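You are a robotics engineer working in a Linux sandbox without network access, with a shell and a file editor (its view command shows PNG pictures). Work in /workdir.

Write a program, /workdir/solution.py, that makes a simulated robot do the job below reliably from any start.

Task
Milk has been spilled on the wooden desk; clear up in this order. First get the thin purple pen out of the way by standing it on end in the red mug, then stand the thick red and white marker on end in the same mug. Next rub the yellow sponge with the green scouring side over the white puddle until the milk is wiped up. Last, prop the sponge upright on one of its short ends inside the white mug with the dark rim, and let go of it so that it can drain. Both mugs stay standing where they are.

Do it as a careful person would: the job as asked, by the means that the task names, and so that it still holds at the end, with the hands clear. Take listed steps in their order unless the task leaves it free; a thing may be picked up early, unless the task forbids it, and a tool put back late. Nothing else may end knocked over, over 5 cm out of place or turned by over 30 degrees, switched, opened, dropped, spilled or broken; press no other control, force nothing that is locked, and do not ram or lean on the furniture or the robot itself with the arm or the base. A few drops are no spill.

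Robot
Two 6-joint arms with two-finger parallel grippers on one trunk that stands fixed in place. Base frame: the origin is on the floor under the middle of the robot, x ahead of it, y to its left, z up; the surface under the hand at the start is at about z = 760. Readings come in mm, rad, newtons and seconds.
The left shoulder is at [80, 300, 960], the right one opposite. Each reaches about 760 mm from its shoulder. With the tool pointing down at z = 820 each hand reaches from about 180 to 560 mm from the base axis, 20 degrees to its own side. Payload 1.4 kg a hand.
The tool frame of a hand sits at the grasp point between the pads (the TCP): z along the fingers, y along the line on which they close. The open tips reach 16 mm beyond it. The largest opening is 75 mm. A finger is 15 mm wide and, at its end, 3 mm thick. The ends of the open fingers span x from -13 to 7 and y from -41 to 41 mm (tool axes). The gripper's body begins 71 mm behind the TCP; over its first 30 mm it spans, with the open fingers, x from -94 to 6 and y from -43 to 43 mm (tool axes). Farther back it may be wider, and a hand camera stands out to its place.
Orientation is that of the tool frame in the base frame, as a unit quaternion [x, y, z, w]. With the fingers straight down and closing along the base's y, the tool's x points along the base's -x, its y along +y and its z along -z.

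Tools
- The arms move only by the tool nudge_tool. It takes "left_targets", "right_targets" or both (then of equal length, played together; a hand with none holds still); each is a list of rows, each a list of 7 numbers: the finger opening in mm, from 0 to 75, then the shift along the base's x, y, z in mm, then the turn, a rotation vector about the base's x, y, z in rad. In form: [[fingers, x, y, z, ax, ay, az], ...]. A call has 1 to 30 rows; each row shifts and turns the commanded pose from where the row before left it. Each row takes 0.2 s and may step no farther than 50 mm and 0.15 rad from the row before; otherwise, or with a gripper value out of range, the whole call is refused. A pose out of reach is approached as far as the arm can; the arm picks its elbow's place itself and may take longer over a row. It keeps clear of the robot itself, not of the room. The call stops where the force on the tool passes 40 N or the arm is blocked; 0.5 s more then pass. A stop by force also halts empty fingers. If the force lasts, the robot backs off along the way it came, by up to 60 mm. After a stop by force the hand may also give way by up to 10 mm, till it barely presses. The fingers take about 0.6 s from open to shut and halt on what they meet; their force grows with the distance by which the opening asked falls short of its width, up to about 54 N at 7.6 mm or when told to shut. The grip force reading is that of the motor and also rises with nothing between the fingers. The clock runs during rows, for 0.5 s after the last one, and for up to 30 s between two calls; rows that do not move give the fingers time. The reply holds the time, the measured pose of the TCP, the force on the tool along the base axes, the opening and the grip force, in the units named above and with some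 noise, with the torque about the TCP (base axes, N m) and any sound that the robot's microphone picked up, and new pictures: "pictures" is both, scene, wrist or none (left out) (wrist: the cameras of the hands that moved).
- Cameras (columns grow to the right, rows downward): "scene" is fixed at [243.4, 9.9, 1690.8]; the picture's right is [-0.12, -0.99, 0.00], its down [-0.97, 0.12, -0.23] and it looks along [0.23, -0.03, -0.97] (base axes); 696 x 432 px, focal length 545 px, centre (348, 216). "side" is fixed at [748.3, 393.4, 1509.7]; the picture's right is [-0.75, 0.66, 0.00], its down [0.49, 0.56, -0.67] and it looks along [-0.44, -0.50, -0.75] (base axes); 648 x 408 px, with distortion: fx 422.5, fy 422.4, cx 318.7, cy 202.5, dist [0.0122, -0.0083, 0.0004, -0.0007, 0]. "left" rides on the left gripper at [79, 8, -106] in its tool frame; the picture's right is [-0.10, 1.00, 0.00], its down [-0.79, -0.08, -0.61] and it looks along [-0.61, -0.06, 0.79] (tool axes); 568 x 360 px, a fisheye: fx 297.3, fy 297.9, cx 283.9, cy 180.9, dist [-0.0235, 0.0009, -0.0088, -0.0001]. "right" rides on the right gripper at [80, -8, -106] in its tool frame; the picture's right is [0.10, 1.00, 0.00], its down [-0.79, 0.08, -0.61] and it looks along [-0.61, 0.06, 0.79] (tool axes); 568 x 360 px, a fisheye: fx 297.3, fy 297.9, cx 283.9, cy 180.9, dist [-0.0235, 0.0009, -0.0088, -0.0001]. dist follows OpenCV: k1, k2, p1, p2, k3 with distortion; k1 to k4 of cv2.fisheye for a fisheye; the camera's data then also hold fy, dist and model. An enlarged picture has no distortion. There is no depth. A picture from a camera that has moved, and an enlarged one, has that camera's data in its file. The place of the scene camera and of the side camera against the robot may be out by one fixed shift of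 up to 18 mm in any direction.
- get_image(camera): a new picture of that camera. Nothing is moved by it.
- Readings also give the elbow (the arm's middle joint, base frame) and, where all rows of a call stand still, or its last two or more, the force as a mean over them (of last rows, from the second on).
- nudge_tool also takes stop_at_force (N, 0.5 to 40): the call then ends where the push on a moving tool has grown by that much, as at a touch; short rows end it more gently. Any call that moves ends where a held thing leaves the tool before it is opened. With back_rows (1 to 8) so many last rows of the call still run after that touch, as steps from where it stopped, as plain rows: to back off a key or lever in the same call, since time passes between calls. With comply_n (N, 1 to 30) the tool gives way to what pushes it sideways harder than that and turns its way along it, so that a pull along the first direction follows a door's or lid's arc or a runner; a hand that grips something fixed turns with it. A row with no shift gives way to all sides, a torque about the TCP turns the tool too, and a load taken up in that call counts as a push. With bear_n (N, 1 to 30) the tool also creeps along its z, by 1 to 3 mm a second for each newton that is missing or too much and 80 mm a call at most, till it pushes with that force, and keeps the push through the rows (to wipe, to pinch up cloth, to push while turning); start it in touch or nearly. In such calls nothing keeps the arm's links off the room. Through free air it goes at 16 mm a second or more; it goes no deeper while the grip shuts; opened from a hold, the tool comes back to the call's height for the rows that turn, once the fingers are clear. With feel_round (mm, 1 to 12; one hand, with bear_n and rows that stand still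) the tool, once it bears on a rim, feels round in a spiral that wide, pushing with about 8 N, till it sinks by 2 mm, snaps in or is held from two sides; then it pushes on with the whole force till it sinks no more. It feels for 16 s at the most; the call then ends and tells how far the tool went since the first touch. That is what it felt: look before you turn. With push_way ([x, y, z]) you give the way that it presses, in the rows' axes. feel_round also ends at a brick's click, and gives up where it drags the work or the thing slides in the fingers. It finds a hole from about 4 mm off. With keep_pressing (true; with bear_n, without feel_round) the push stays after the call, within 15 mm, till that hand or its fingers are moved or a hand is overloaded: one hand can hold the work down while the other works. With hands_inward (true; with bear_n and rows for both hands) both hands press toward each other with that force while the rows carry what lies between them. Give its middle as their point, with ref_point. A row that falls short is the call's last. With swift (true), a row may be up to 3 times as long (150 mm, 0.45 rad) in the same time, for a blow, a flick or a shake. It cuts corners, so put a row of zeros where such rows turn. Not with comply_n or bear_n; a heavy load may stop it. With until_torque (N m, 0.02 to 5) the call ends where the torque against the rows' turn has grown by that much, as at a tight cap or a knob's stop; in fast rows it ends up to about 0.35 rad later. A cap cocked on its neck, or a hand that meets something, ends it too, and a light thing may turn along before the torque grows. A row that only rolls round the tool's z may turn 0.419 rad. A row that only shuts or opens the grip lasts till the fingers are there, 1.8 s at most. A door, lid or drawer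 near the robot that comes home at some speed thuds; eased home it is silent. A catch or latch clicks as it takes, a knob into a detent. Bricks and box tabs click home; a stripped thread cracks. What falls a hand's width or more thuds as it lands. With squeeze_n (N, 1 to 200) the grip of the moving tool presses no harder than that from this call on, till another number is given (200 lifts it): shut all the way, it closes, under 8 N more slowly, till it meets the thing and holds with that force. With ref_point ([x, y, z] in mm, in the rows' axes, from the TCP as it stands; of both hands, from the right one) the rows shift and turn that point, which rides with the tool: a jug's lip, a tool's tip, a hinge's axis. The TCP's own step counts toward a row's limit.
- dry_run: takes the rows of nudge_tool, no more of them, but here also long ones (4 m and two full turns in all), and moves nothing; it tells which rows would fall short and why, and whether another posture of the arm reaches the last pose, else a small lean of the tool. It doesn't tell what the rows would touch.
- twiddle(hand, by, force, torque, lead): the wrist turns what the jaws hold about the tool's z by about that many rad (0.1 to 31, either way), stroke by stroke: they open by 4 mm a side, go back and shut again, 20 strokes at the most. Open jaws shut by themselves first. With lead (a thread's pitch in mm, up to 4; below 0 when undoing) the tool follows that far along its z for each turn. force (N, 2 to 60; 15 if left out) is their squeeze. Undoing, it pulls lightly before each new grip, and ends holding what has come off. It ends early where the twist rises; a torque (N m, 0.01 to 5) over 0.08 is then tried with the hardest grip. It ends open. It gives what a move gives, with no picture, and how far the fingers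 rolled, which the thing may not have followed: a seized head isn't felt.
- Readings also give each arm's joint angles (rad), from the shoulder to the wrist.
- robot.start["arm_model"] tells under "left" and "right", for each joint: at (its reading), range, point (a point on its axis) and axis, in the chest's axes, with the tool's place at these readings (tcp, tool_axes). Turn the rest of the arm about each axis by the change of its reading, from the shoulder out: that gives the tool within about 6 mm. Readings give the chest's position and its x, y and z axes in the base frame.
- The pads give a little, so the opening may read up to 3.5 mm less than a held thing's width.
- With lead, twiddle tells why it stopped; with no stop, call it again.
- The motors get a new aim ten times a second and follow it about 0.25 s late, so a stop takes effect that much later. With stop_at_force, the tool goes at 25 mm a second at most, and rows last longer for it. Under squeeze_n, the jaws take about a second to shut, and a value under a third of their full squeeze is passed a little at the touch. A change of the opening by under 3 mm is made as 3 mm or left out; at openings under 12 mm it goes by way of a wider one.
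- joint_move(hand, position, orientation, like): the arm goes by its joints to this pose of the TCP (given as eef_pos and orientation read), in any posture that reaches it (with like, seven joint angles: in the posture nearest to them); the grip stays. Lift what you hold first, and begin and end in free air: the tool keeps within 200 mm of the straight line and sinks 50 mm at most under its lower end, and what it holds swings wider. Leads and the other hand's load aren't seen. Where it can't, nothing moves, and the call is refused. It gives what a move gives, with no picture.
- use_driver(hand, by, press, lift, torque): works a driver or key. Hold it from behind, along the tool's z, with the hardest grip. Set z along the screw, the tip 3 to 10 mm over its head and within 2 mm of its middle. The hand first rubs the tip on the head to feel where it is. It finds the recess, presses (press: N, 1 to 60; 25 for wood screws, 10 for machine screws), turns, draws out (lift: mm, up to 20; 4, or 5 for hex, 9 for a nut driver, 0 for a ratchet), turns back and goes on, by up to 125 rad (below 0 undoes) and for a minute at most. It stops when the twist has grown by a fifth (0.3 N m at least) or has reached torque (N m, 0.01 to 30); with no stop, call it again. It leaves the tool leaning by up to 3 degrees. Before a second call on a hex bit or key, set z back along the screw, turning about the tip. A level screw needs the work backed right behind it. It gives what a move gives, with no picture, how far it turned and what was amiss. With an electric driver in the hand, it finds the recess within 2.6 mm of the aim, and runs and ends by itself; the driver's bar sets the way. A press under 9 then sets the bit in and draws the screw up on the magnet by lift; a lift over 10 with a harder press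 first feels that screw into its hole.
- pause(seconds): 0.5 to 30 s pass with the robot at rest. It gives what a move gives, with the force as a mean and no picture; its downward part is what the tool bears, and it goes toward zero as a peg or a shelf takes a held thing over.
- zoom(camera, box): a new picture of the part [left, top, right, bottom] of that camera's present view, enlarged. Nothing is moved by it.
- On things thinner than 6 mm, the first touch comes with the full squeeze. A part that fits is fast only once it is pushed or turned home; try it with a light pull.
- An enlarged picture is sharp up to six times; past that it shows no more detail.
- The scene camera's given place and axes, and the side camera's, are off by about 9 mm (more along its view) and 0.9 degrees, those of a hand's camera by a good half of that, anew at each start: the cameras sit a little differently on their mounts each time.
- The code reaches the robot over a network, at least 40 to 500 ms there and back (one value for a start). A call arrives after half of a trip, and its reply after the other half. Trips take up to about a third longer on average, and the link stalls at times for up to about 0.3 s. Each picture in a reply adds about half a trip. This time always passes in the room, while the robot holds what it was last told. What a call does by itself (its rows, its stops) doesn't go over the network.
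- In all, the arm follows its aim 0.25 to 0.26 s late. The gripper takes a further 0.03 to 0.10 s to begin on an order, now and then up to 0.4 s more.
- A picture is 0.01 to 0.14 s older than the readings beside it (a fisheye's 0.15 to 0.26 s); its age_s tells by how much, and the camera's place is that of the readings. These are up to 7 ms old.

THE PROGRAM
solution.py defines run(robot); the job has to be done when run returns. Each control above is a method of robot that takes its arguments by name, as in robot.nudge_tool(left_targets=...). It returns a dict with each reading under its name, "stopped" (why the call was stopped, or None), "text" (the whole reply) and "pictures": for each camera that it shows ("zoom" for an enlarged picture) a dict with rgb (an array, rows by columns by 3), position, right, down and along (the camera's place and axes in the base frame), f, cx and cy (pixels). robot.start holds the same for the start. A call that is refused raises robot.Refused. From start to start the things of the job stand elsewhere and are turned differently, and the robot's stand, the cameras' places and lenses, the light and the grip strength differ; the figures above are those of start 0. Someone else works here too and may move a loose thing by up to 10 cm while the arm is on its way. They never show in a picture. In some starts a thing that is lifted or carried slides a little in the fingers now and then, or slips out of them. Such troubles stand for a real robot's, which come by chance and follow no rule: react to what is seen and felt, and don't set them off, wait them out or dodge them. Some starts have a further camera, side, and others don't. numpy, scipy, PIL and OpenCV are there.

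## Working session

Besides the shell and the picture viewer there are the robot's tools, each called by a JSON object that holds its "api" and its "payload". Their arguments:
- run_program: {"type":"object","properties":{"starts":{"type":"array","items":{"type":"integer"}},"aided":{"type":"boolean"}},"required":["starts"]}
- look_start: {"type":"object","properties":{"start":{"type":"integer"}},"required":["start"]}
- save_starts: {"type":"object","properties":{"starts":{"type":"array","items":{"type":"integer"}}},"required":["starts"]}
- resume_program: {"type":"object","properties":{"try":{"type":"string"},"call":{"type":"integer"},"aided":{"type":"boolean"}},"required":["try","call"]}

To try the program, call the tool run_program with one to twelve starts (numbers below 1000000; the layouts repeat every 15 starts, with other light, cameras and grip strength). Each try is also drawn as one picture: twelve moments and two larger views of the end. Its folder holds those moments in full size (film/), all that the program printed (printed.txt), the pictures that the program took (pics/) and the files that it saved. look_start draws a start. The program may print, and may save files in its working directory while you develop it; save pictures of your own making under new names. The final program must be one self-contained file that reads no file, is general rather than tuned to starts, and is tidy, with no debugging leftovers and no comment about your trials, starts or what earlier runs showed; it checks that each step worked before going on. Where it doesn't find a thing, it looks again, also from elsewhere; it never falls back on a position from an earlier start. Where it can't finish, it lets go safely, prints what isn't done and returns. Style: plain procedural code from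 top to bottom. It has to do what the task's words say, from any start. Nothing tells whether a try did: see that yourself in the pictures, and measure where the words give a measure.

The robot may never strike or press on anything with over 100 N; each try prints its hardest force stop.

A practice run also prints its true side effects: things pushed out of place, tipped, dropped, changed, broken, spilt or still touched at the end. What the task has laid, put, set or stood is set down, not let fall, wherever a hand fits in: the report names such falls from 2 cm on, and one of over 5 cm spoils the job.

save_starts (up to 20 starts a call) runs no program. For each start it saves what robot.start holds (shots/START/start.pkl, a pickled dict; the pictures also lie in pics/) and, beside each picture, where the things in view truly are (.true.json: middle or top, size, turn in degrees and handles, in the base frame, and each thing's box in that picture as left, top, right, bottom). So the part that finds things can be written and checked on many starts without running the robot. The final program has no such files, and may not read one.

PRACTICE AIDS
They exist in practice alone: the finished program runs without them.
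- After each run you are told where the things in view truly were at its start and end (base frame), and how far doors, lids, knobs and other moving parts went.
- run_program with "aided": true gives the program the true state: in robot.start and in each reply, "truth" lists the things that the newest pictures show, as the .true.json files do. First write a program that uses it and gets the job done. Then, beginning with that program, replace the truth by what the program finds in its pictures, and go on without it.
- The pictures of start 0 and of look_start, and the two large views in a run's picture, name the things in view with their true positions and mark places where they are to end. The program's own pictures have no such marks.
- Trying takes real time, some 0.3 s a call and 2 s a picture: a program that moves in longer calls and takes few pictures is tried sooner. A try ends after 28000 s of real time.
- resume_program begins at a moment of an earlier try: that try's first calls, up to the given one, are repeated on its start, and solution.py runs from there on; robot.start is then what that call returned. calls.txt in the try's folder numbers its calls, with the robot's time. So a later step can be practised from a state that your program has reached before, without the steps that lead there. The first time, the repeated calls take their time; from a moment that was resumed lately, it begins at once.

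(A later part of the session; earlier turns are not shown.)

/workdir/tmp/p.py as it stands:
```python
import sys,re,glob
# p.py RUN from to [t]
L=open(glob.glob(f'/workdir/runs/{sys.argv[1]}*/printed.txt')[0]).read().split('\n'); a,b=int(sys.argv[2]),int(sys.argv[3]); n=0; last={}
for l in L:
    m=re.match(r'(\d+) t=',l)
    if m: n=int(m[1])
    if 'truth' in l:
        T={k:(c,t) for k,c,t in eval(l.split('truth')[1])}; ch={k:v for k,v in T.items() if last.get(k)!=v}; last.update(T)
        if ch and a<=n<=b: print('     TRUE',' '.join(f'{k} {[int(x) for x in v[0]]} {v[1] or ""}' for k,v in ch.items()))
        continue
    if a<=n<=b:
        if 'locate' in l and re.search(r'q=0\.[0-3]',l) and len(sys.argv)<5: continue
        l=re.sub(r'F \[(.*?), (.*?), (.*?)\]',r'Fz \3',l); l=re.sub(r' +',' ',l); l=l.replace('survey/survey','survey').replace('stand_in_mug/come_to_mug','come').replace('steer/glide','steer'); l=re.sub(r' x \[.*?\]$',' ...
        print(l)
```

View /workdir/runs/008_start0/film.png

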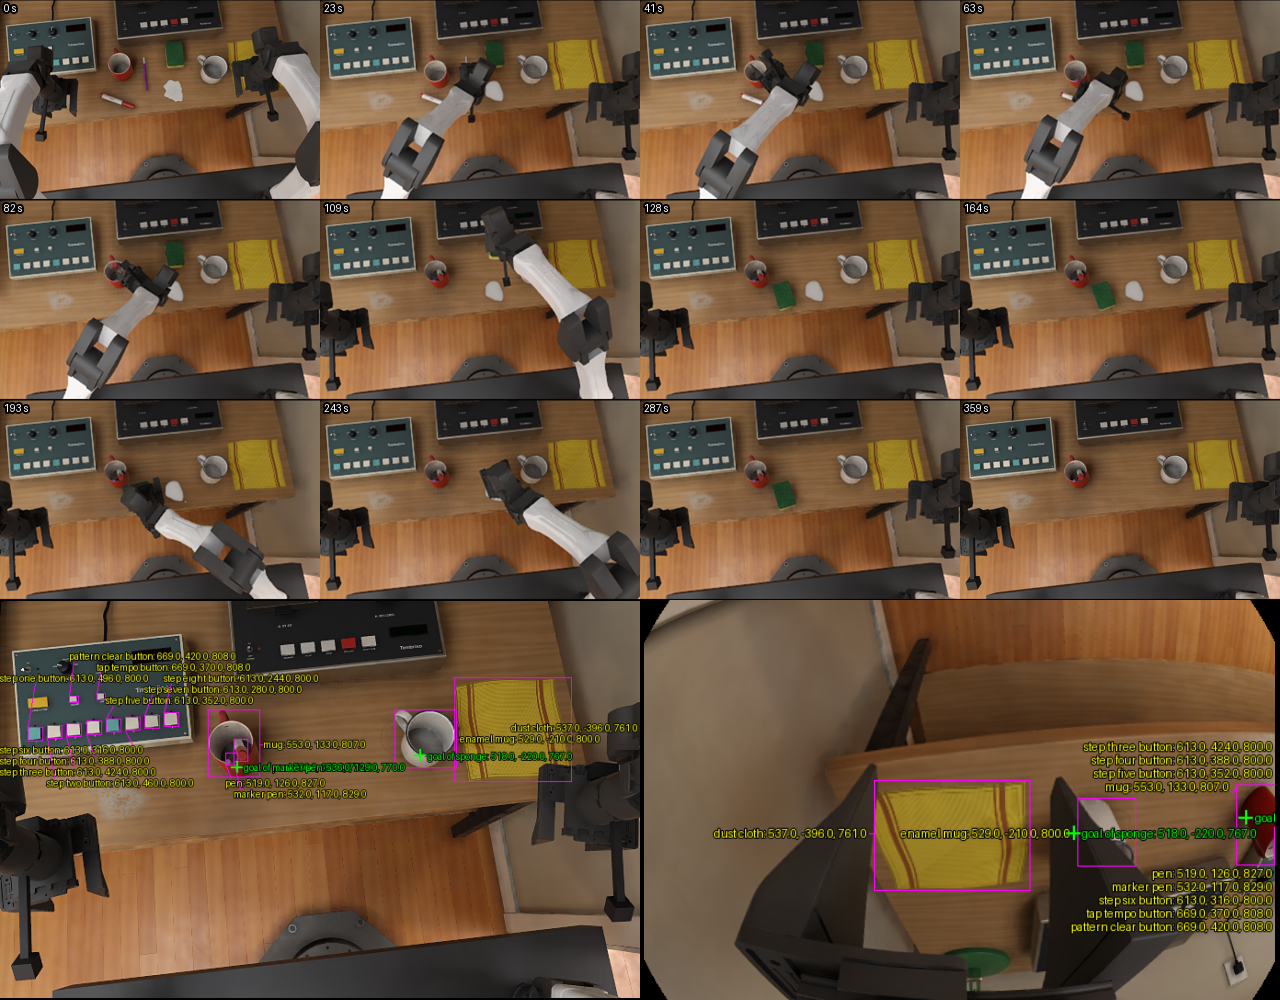

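```bash
cd /workdir; python tmp/p.py 008 161 280 | grep -vE 'handle|standing (pen|marker)|locate (red|white) mug q=0.[56]' | cut -c1-230 | sed -n '14,200p'
```

```text
175 t=217.3 l pick_up/rise/glide n=4 [449.9 20.1 863.7] lag [ 1.9 4.8 -6.3] [ 2. -0.8 0.8] Fz -1.0 o 38.9 0.1 stopped in row 4 (left hand): the held thing left the tool; the commanded pose is now the measured one 
     TRUE sponge [460, 39, 776] 
Setback: the left hand was stopped: stopped in row 4 (left hand): the held thing left the tool; the commanded pose is now the measured one
176 t=218.3 l recover/park/rise/glide n=2 [448.5 20.5 870.3] lag [-1.4 0.4 -9.7] [ 0.7 0.6 -0.1] Fz -2.1 o 38.9 0.0 
177 t=222.0 l recover/park/travel n=15 [292.4 348.8 963.7] lag [ 2.4 -1.2 3.7] [ 0.4 -1.2 0. ] Fz 1.2 o 75.1 0.0 
 [75] locate sponge q=0.95 [482.6 38.7 775.8]
SURVEY 222.0 lying ['sponge', 'red mug', 'white mug'] standing ['pen', 'marker'] puddle 4988 [489.1 -72.1 760. ]
 milk left 5123.25
PLAN sponge middle 0.05 right [ 7.5 40.1 0. ] (45.4, 9) cpu 0.2
PLAN sponge middle 0.05 right [ 7.5 40.1 0. ] (45.4, 9) cpu 0.2
182 t=229.3 r pick_up/travel n=15 [475.3 35.9 902.3] lag [-0. -1.8 6.9] [-0. 0.3 -0. ] Fz 0.3 o 75.1 0.1 
 [79] locate sponge q=0.93 [459.9 32.3 772.3]
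184 t=231.0 r pick_up/steer n=4 [455.8 30.1 844.3] lag [ 3.1 -2.7 4.2] [-0.3 0.1 -1.3] Fz -0.1 o 75.1 0.0 
 [80] locate sponge q=0.97 [461.8 36.6 771.8]
186 t=232.6 r pick_up/steer n=3 [456.1 38.8 824.7] lag [ 4.6 0.5 11.5] [ 0.2 -0.3 -0.2] Fz 3.1 o 75.1 0.1 
 [81] locate sponge q=0.97 [462.5 37.2 772. ]
188 t=234.0 r pick_up/steer n=2 [455.7 36.9 813.8] lag [5.1 1.5 9.8] [ 0.3 -0.6 -0.4] Fz 1.9 o 75.1 0.1 
 [82] locate sponge q=0.95 [463.8 37.8 771.6]
190 t=235.7 r pick_up/steer n=4 [457.3 37. 779.6] lag [5.9 2. 8.2] [ 0.2 -0.6 -0.6] Fz 1.1 o 75.1 0.1 
 [83] locate sponge q=0.88 [469. 41.3 766.2]
192 t=238.9 r pick_up/set_fingers n=1 [457.9 37.9 779.1] lag [6.5 2.9 7.7] [ 0.5 -0.8 -0.3] Fz 2.1 o 40.5 8.4 
     TRUE sponge [461, 40, 777] 
193 t=240.5 r pick_up/rise/glide n=5 [452.6 31.3 862.8] lag [ 1.2 -3.7 -7.2] [-0.9 0.5 -0.3] Fz -2.2 o 40.5 8.3 
     TRUE sponge [456, 34, 857] 
 [84] held sponge q=0.65 [-0.5 0.5 15.1] foot [-35.6 -0. 46.3] pitch 48.3
195 t=242.7 r wipe/travel n=6 [467.2 -72.7 870.2] lag [1.5 0.4 8.4] [ 0.1 -0.6 -0.8] Fz 1.3 o 40.5 7.8 
     TRUE sponge [470, -69, 867] 
 [85] held sponge q=0.67 [-0.2 0.8 15.5] foot [-35.3 0.1 46.7] pitch 48.3
197 t=244.8 r wipe/steer n=6 [466.5 -72. 784.9] lag [2.5 1.5 8.5] [-0.1 -0.4 -0.7] Fz 2.5 o 40.5 8.4 
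     TRUE sponge [470, -69, 782] 
198 t=245.9 r wipe/touch_down/glide n=2 [467.8 -71.3 779.7] lag [3.8 2.2 9.3] [ 0.1 -0.6 -0.6] Fz 1.7 o 40.5 8.0 
     TRUE sponge [471, -68, 778] 
199 t=246.9 r wipe/touch_down/glide n=2 [469.6 -70.5 777.6] lag [ 5.6 3. 13.2] [ 0.3 -1. -0.6] Fz 3.7 o 40.5 8.1 
     TRUE sponge [472, -68, 777] 
200 t=247.9 r wipe/touch_down/glide n=2 [471.4 -69.4 775.1] lag [ 7.4 4.1 16.7] [ 0.6 -1.4 -0.6] Fz 5.3 o 40.5 9.0 
     TRUE sponge [473, -67, 776] 
201 t=249.0 r wipe/touch_down/glide n=2 [473.6 -68.2 772.8] lag [ 9.6 5.3 20.4] [ 0.9 -2.1 -0.6] Fz 8.7 o 40.5 9.4 
     TRUE sponge [475, -66, 776] 
202 t=250.0 r wipe/touch_down/glide n=2 [473.7 -68.6 773.1] lag [ 9.7 4.9 12.6] [ 0.9 -2.1 -0.6] Fz 3.4 o 40.5 9.2 
203 t=256.7 r wipe n=30 [451.7 -79. 773.6] lag [-14. -5.9 19.1] [ 4.3 -3.3 0.9] Fz 1.0 o 40.5 8.4 
     TRUE sponge [453, -73, 776] 
204 t=263.3 r wipe n=30 [441. -54.7 775.7] lag [-24.7 18.4 21.2] [ 3.4 -4.2 -0.8] Fz 0.2 o 40.5 9.2 
     TRUE sponge [444, -50, 777] 
205 t=265.7 r wipe n=9 [478.5 -71.9 772.6] lag [12.8 1.2 18.1] [ 0.6 -2.5 -0.8] Fz 5.5 o 40.5 8.7 
     TRUE sponge [482, -72, 776] 
206 t=267.4 r wipe/rise/glide n=5 [465.5 -76. 855.5] lag [-0.2 -2.9 -4.5] [-1.1 0.6 -0.7] Fz -0.4 o 40.5 7.6 
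     TRUE sponge [469, -74, 852] 
 [86] held sponge q=0.61 [-0.7 0.7 16.4] foot [-35.4 0.1 48.2] pitch 47.5
208 t=269.9 r lay_down/travel n=6 [449.2 36.9 868.6] lag [ 0.6 -0.7 6. ] [ 0.1 -0.4 -0.2] Fz 1.5 o 40.5 7.9 
     TRUE sponge [452, 40, 863] 
 [87] held sponge q=0.61 [-0.4 0.4 16.3] foot [-35. -0.1 48.2] pitch 47.3
210 t=272.4 r lay_down/steer n=6 [452.3 41. 789.7] lag [4.2 2.1 8.1] [ 0.5 -0.1 -0.2] Fz 2.3 o 40.5 7.7 
     TRUE sponge [456, 43, 785] 
211 t=273.4 r lay_down/touch_down/glide n=2 [452.6 41.6 783.1] lag [4.5 2.7 7.5] [ 0.5 -0.1 -0.3] Fz 2.2 o 40.5 7.8 
     TRUE sponge [457, 44, 779] 
212 t=274.4 r lay_down/touch_down/glide n=2 [453.5 43.1 780.8] lag [ 5.4 4.2 11.2] [ 0.7 -0.4 -0.3] Fz 1.9 o 40.5 7.9 
     TRUE sponge [457, 44, 777] 
213 t=275.4 r lay_down/touch_down/glide n=2 [454.6 43.5 778.9] lag [ 6.5 4.6 15.3] [ 1. -0.7 -0.3] Fz 4.6 o 40.5 8.1 
     TRUE sponge [458, 45, 777] 
214 t=276.4 r lay_down/touch_down/glide n=2 [454.4 43.7 779.3] lag [ 6.3 4.8 10.9] [ 0.9 -0.8 -0.4] Fz 1.2 o 40.5 8.7 
215 t=277.5 r lay_down/let_go/set_fingers n=1 [454. 42.7 778.3] lag [5.9 3.8 9.9] [ 0.7 -0.7 -0.3] Fz 1.8 o 75.1 0.1 
     TRUE sponge [458, 44, 776] 
216 t=279.1 r lay_down/let_go/glide n=5 [449.4 36.8 833.1] lag [ 1.3 -2.1 -5.3] [-0.5 0.5 -0.3] Fz -1.9 o 75.1 0.1 
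     TRUE sponge [457, 42, 776] 
217 t=280.3 r survey/park/rise/glide n=3 [449.7 36.5 874.4] lag [ 1.6 -2.4 -5.6] [-0.6 0.7 -0.2] Fz -1.5 o 75.1 0.0 
218 t=283.9 r survey/park/travel n=15 [ 296.4 -348.6 962.8] lag [6.4 1.4 2.8] [-0.8 0.1 -0.2] Fz 0.8 o 75.1 0.0 
 [88] locate sponge q=0.95 [479.9 41.9 775.8]
SURVEY 283.9 lying ['sponge', 'red mug', 'white mug'] standing ['pen', 'marker'] puddle 4988 [489.1 -72.1 760. ]
 milk left 0.0
PLAN sponge end 0.07 right [11.2 34.4 0. ] (14, 5) cpu 0.1
223 t=290.6 r pick_up/travel n=14 [444.3 33.1 893.4] lag [ 0.7 -1.6 1.5] [-0.1 0.1 -0.2] Fz 0.4 o 75.1 0.0 
 [92] locate sponge q=0.95 [457.7 37.2 772. ]
225 t=292.3 r pick_up/steer n=4 [426.5 29.7 844.4] lag [ 5.5 -0.6 2.9] [ 0. -0.2 -1. ] Fz 0.6 o 75.1 0.0 
 [93] locate sponge q=0.97 [459.4 40.3 770.8]
227 t=293.9 r pick_up/steer n=3 [421.4 34. 819. ] lag [3.6 1.7 9. ] [ 0.3 -0.3 -0.4] Fz 2.3 o 75.1 0.0 
 [94] locate sponge q=0.97 [460.5 41.5 770.6]
229 t=295.8 r pick_up/steer n=5 [423.5 33.4 776.1] lag [2.9 2.1 8.5] [ 0.4 -0.4 -0.2] Fz 1.8 o 75.1 0.1 
 [95] locate sponge q=0.81 [456.8 27.5 765.7]
Setback: the fingers have not come down beside the sponge
231 t=297.7 r recover/park/rise/glide n=5 [421.4 30.5 874.3] lag [ 0.8 -0.8 -5.7] [-0.9 0.8 -0.2] Fz -2.2 o 75.1 0.0 
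232 t=301.2 r recover/park/travel n=14 [ 297.7 -350.6 962.3] lag [ 7.7 -0.6 2.3] [-1.2 -0.1 -0.6] Fz 0.9 o 75.1 0.2 
 [96] locate sponge q=0.95 [479.9 41.3 775.7]
SURVEY 301.2 lying ['sponge', 'red mug', 'white mug'] standing ['pen', 'marker'] puddle 4988 [489.1 -72.1 760. ]
PLAN sponge end 0.07 right [12.3 34.4 0. ] (14, 5) cpu 0.1
236 t=307.4 r pick_up/travel n=14 [445.5 28.5 894.6] lag [ 1.8 -4.9 2.8] [-0.3 0.1 -0.2] Fz -0.6 o 75.1 0.0 
 [99] locate sponge q=0.95 [457.2 36.8 771.6]
238 t=309.2 r pick_up/steer n=4 [425.4 34.4 849.7] lag [6. 1.7 9.8] [ 0.3 -0.5 -0.5] Fz 1.2 o 75.1 0.1 
 [100] locate sponge q=0.97 [459.3 39.7 770.8]
240 t=310.8 r pick_up/steer n=3 [421.3 30.9 813.9] lag [ 4. 2. 10.8] [ 0.2 -0.5 -0.8] Fz 1.0 o 75.1 0.0 
 [101] locate sponge q=0.96 [460.9 41.6 770.5]
242 t=312.7 r pick_up/steer n=5 [423.7 32.5 775.4] lag [3. 1.9 9.7] [ 0.2 -0.6 -0.6] Fz 2.7 o 75.1 0.1 
 [102] locate sponge q=0.84 [464.2 42.2 770.6]
244 t=315.1 r pick_up/set_fingers n=1 [424.3 31.7 775.3] lag [3.6 1.1 9.6] [ 0.1 -0.7 -0.5] Fz 1.7 o 47.0 5.3 stopped in row 1 (right hand): the held thing left the tool; the commanded pose is now the measured one 
     TRUE sponge [458, 41, 776] 
Setback: the right hand was stopped: stopped in row 1 (right hand): the held thing left the tool; the commanded pose is now the measured one
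245 t=316.7 r recover/park/rise/glide n=5 [422.6 30.3 870.4] lag [-1.7 -1.4 -9.6] [-0.9 0.8 0.1] Fz -2.7 o 47.0 4.7 
     TRUE sponge [457, 39, 868] 
246 t=320.2 r recover/park/travel n=14 [ 292.9 -350. 955.6] lag [ 2.9 0. -4.4] [-0.4 -0.1 -0. ] Fz 1.8 o 74.8 0.1 
     TRUE sponge [450, 30, 776] 
 [103] locate sponge q=0.95 [472.3 30. 775.7]
SURVEY 320.2 lying ['sponge', 'red mug', 'white mug'] standing ['pen', 'marker'] puddle 4988 [489.1 -72.1 760. ]
PLAN sponge end 0.07 right [11.3 34.4 0. ] (14, 5) cpu 0.1
250 t=326.5 r pick_up/travel n=14 [431.4 24.9 897.6] lag [-4.6 2.2 5.8] [0. 0.2 0.3] Fz 0.4 o 74.8 0.1 
 [106] locate sponge q=0.95 [450.2 25.6 771.3]
252 t=328.2 r pick_up/steer n=4 [419.4 15.5 845.1] lag [0.6 0.8 8.5] [ 0.4 -0.2 -0.9] Fz 0.9 o 74.8 0.1 
 [107] locate sponge q=0.97 [452.1 28.7 770.2]
254 t=329.8 r pick_up/steer n=3 [417.9 20.5 811.3] lag [2.6 1.4 7.5] [ 0.4 -0.4 -0.5] Fz 1.8 o 74.8 0.1 
 [108] locate sponge q=0.97 [453.3 30.6 770.5]
256 t=331.5 r pick_up/steer n=4 [417.5 22.4 775.4] lag [3. 1.9 6.4] [ 0.5 -0.3 -0.3] Fz 2.9 o 74.8 0.0 
 [109] locate sponge q=0.86 [455.8 32. 770.4]
258 t=334.0 r pick_up/set_fingers n=1 [417.5 22.1 775.1] lag [3. 1.6 6.1] [ 0.4 -0.4 -0.3] Fz 2.5 o 47.5 5.7 
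     TRUE sponge [451, 29, 776] 
259 t=335.6 r pick_up/rise/glide n=5 [413.5 17.5 858. ] lag [ -1. -3. -12.] [-1. 0.9 -0.2] Fz -1.5 o 47.5 4.7 
     TRUE sponge [446, 26, 856] 
 [110] held sponge q=0.70 [-28.2 -0.1 26.8] foot [-65. 0.1 56. ] pitch 51.6
SIDE sponge 0.06 (-102, [0.0, 0.0, 1.0], array([0., 0., 0.]), 'release', np.float64(5.0))
261 t=341.2 r come/travel n=23 [ 513.7 -281.2 974. ] lag [ 0.4 -0.9 1. ] [-0.7 -0.6 0.3] Fz 1.0 o 47.5 5.2 
     TRUE sponge [512, -282, 938] 
 [111] held sponge q=0.79 [-24.3 2.2 33.8] foot [-57.6 0.7 66.9] pitch 45.2
 [111] locate white mug q=0.88 [ 517.1 -215.5 850.2]
SIDE sponge 0.04 (-102, [0.0, 0.0, 1.0], array([0., 0., 0.]), 'release', np.float64(5.0))
263 t=343.2 r come/steer n=5 [ 511.2 -221.6 979.5] lag [ 0.1 -2.1 -5.8] [ 0.4 0.7 -0. ] Fz 0.3 o 47.5 5.2 
     TRUE sponge [510, -228, 944] 
 [112] held sponge q=0.82 [-25.2 2.9 34.9] foot [-58.5 1.2 67.9] pitch 45.3
265 t=344.8 r come/steer n=3 [ 512.2 -217.6 961. ] lag [-0.4 0.3 3. ] [ 0.2 -0.3 -0. ] Fz 1.1 o 47.5 5.6 
     TRUE sponge [512, -224, 926] 
 [113] held sponge q=0.82 [-25.4 3.3 34.7] foot [-58.8 1.6 67.6] pitch 45.4
 [113] locate white mug q=0.76 [ 517.4 -213. 851.7]
267 t=346.8 r stand_in_mug/glide n=5 [ 512.9 -217.9 927.6] lag [ 0.3 -0. 7.7] [ 0.1 -0.5 0. ] Fz 2.0 o 47.5 5.2 
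     TRUE sponge [513, -224, 893] 
 [114] held sponge q=0.82 [-25.4 3.5 35.1] foot [-58.8 1.8 68.2] pitch 45.3
 [114] locate white mug q=0.80 [ 517.4 -213.6 849.4]
269 t=348.9 r stand_in_mug/glide n=6 [ 514.6 -218.5 868.2] lag [ 2. -0.6 6.9] [ 0. -0.9 0. ] Fz 2.2 o 47.5 4.6 
     TRUE sponge [515, -222, 834] 
 [115] held sponge q=0.80 [-23. 3.2 32.2] foot [-56.4 1.8 65.2] pitch 45.3
 [115] locate white mug q=0.92 [ 518.2 -215.3 845.1]
271 t=350.3 r stand_in_mug/let_go/set_fingers n=1 [ 514.8 -218.5 867.3] lag [ 2.2 -0.6 6. ] [-0. -0.9 -0. ] Fz 1.7 o 75.1 0.2 
     TRUE sponge [519, -221, 811] 
272 t=351.9 r stand_in_mug/let_go/glide n=5 [ 511. -218. 920.9] lag [ -1.6 -0.1 -10.4] [0.4 1.4 0. ] Fz -2.0 o 75.1 0.1 
     TRUE sponge [518, -222, 856] 
 [116] locate white mug q=0.77 [ 517.9 -214.4 847.9]
 [116] standing sponge q=0.89 [ 518.1 -215.1 854. ] x [-0.0, 0.05, -1.0]
274 t=356.1 r survey/park/travel n=16 [ 292.2 -349. 962.2] lag [2.2 1. 2.2] [ 0.4 -0.7 -0.1] Fz 1.1 o 75.1 0.1 
     TRUE sponge [-62, -455, 32] 
 [118] standing sponge q=0.00 [ 541. -227.2 814.9] x [-0.03, -0.03, -1.0]
SURVEY 356.1 lying ['red mug', 'white mug'] standing ['sponge', 'pen', 'marker'] puddle 4988 [489.1 -72.1 760. ]
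END 356.1 {'left': array([ 0. , -1.1, -0. ]), 'right': array([-3.1, -3.7, 10.8])}
```

```bash
cd /workdir; wc -l src/*; cat src/a_head.py src/b_geom.py src/c_shapes.py
```

```text
   18 src/a_head.py
   98 src/b_geom.py
   94 src/c_shapes.py
  323 src/d_vision.py
  211 src/e_plan.py
  107 src/f_motion.py
  146 src/g_look.py
  213 src/h_job.py
   61 src/z_dev.py
 1271 total
"""Stand the pen and the marker in the red mug, wipe up the milk, stand the sponge in the white mug.

Lengths are in mm, angles in rad. A pose is a pair (position, rotation matrix) in the base frame.
"""
import cv2
import numpy as np
from scipy.spatial import cKDTree
from scipy.spatial.transform import Rotation

X, Y, Z = np.eye(3)
DESK = 760.0
SIDE = {"left": 1, "right": -1}


class Setback(Exception):
    """A step has not worked; the program looks at the desk again and starts that step anew."""


# ---------------------------------------------------------------- geometry and arm kinematics

JOINT_RANGE = np.array([[-2.583, 3.019], [-1.536, 2.059], [0.035, 3.054],
                        [-1.536, 1.536], [0.035, 3.107], [-2.059, 2.059]])
UPPER_ARM = 264.0
FOREARM = np.array([245.0, 0, 60])
WRIST_LINK = 74.0
WRIST_TO_TCP = np.array([44.0, 0, 166.3])
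FINGERS_DOWN = np.diag([-1.0, 1, -1])


def rot(vector):
    return cv2.Rodrigues(np.asarray(vector, float))[0]


def rotvec(matrix):
    return Rotation.from_matrix(matrix).as_rotvec()


def unit(vector):
    return vector / np.linalg.norm(vector, axis=-1, keepdims=True)


def heading(angle):
    return np.array([np.cos(angle), np.sin(angle), 0])


def bearing(vector):
    return np.arctan2(vector[1], vector[0])


def compose(a, b):
    return a[0] + a[1] @ b[0], a[1] @ b[1]


def invert(pose):
    return -pose[1].T @ pose[0], pose[1].T


def moved(pose, shift):
    return pose[0] + shift, pose[1]


def placed(pose, points):
    return np.asarray(points) @ pose[1].T + pose[0]


def attitude(azimuth, lean):
    """Tool axes with -x heading to the azimuth and the fingers leaning that way from straight down."""
    return rot(azimuth * Z) @ rot(-lean * Y) @ FINGERS_DOWN


def arm_chain(hand, q):
    """The places of shoulder, elbow and both wrist joints, and the tool's pose."""
    side = SIDE[hand]
    axes = rot(-side * q[0] * Z)
    shoulder = np.array([60.0, 300 * side, 960]) + 20 * axes[:, 0]
    axes = axes @ rot(q[1] * Y)
    elbow = shoulder + UPPER_ARM * axes[:, 2]
    axes = axes @ rot((q[2] - np.pi / 2) * Y)
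    cuff = elbow + axes @ FOREARM
    axes = axes @ rot((q[3] - np.pi / 2) * Y)
    wrist = cuff - WRIST_LINK * axes[:, 2]
    axes = axes @ rot(side * (q[4] - np.pi / 2) * X) @ rot(side * q[5] * Z) @ FINGERS_DOWN
    return [shoulder, elbow, cuff, wrist], (wrist + axes @ WRIST_TO_TCP, axes)


def joints_for(hand, pose):
    """The joint angles that give a tool pose, or None where it is too far away."""
    side = SIDE[hand]
    wrist = pose[0] - pose[1] @ WRIST_TO_TCP - [60, 300 * side, 960]
    yaw = bearing(wrist)
    axes = rot(-yaw * Z) @ pose[1]
    pitch = np.arctan2(-axes[2, 2], axes[0, 2])
    out = np.hypot(wrist[0], wrist[1]) - 20 - WRIST_LINK * np.cos(pitch)
    up = wrist[2] + WRIST_LINK * np.sin(pitch)
    forearm = np.linalg.norm(FOREARM)
    cosine = (out ** 2 + up ** 2 - UPPER_ARM ** 2 - forearm ** 2) / (2 * UPPER_ARM * forearm)
    if abs(cosine) > 1:
        return None
    bend = np.arccos(cosine)
    shoulder = np.arctan2(out, up) - np.arctan2(forearm * np.sin(bend), UPPER_ARM + forearm * cosine)
    elbow = bend + np.arctan2(FOREARM[2], FOREARM[0])
    rest = rot((np.pi / 2 - pitch) * Y) @ axes @ FINGERS_DOWN
    return np.array([-side * yaw, shoulder, elbow, pitch - shoulder - elbow + np.pi / 2,
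                     side * np.arctan2(-rest[1, 2], rest[2, 2]) + np.pi / 2,
                     side * np.arctan2(-rest[0, 1], rest[0, 0])])


def slack(hand, pose):
    """How far the joints stay from their limits in this pose; 200 mm of spare reach count as 1 rad."""
    q = joints_for(hand, pose)
    if q is None:
        return -1.0
    spare_reach = (UPPER_ARM + np.linalg.norm(FOREARM)) * (1 - np.cos((q[2] - bearing(FOREARM[::2])) / 2)) - 2
    return min((q - JOINT_RANGE[:, 0]).min(), (JOINT_RANGE[:, 1] - q).min(), spare_reach / 200)


# ---------------------------------------------------------------- shapes

def circle(radius, z, count=48):
    angles = np.linspace(0, 2 * np.pi, count, endpoint=False)
    return np.c_[radius * np.cos(angles), radius * np.sin(angles), np.full(count, float(z))]


def barrel(*sections):
    """Corners of a round body along x, from its sections (x, radius)."""
    return np.vstack([circle(radius, x, 20)[:, [2, 0, 1]] for x, radius in sections])


def slab(length, width, corner, low, high):
    """Corners of a block with rounded upright edges."""
    arc = circle(corner, 0, 16)
    rim = np.vstack([arc + [sx * (length / 2 - corner), sy * (width / 2 - corner), 0]
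                     for sx in (-1, 1) for sy in (-1, 1)])
    rim = rim[cv2.convexHull(rim[:, :2].astype(np.float32), returnPoints=False).ravel()]
    return np.vstack([rim + low * Z, rim + high * Z])


# Each thing is a list of convex parts with their tints, and the height of its origin over the desk.
PARTS = {
    "pen": [("purple", barrel((-65, 4.4), (40, 4.4))),
            ("pale", barrel((40, 4.2), (65, 4.2)))],
    "marker": [("red", barrel((-67.5, 7.5), (-63, 9), (-20, 9))),
               ("pale", barrel((-19, 8.7), (59.5, 8.7))),
               ("red", barrel((59.5, 8.2), (67.5, 8.2)))],
    "sponge": [("green", slab(94, 64, 8, 9, 15.5)),
               ("foam", slab(94, 64, 8, -15.5, 15.5))],
    "red mug": [("pale", circle(37.5, 0)),
                ("red", np.vstack([circle(39, 0), circle(39, -92)]))],
    "white mug": [("rim", circle(41.3, -1.5)),
                  ("pale", np.vstack([circle(42, -1.5), circle(40.5, -74), circle(36, -80)]))],
}
HEIGHT = {"pen": 4.4, "marker": 9.0, "sponge": 15.5, "red mug": 95.0, "white mug": 80.0}
LENGTH = {"pen": 130.0, "marker": 135.0, "sponge": 94.0}
WIDTH = {"pen": 8.8, "marker": 17.5, "sponge": 64.0}
MUG_FLOOR = 7.0
MUGS = ("red mug", "white mug")
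HOME = {"pen": "red mug", "marker": "red mug", "sponge": "white mug"}
FINGERTIP = np.array([6.0, 0, 16])

# Sections of a finger across the tool's z: z, the x of its back edge, its thickness.
FINGER = [(16, -6, 3), (0, -20, 5.5), (-22, -37, 13), (-45, -72, 26), (-71, -94, 28)]


def finger_pieces(opening):
    """The convex pieces of both fingers in the tool's frame, the two tips first."""
    return [np.array([[x, side * (opening / 2 + y), z] for z, back, thick in pair
                      for x in (6, back) for y in (0, thick)], float)
            for pair in zip(FINGER, FINGER[1:]) for side in (-1, 1)]


def box(low, high):
    return np.array([[x, y, z] for x in (low[0], high[0]) for y in (low[1], high[1]) for z in (low[2], high[2])], float)


def hand_pieces(opening):
    """The convex pieces of the whole hand: fingers, rail, block, motor, stalk and camera."""
    return finger_pieces(opening) + [box((-94, -43, -90), (6, 43, -64)), box((-92, -18, -108), (-72, 18, -85)),
                                     box((-73, -29, -190), (-15, 29, -90)), box((-15, -12, -126), (80, 12, -114)),
                                     box((77, -21, -131), (102, 21, -103))]


def hand_points(opening):
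    """Points that cover the hand, about 9 mm apart."""
    shares = np.linspace(0, 1, 10)[:, None, None, None]
    points = np.vstack([(piece + shares * (piece[:, None] - piece)).reshape(-1, 3) for piece in hand_pieces(opening)])
    points = points[np.argsort(-np.linalg.norm(points - [-20, 0, -60], axis=1))]
    return points[np.unique(np.round(points / 9), axis=0, return_index=True)[1]]


def balls(points, radius):
    return np.c_[points, np.full(len(points), float(radius))]


def body_of(name, pose):
    return [placed(pose, corners) for _, corners in PARTS[name]]


def handle_points(pose):
    """Points along the upper bow of a mug's handle, which lies on the mug's x."""
    return placed(pose, [[47, 0, -15], [55, 0, -15], [62, 0, -19], [68, 0, -27], [70, 0, -38]])


def balls_of(name, pose):
    """Balls (x, y, z, radius) that fill a thing."""
    if name in MUGS:
        return np.vstack([balls([pose[0] - 42 * Z], 42), balls(handle_points(pose), 7)])
    radius = min(HEIGHT[name], 10)
    size = np.array([LENGTH[name] / 2, WIDTH[name] / 2, HEIGHT[name]]) - radius
    grid = np.meshgrid(*(np.linspace(-half, half, 1 + int(half / 6)) for half in np.maximum(size, 0)))
    return balls(placed(pose, np.reshape(grid, (3, -1)).T), radius)
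```

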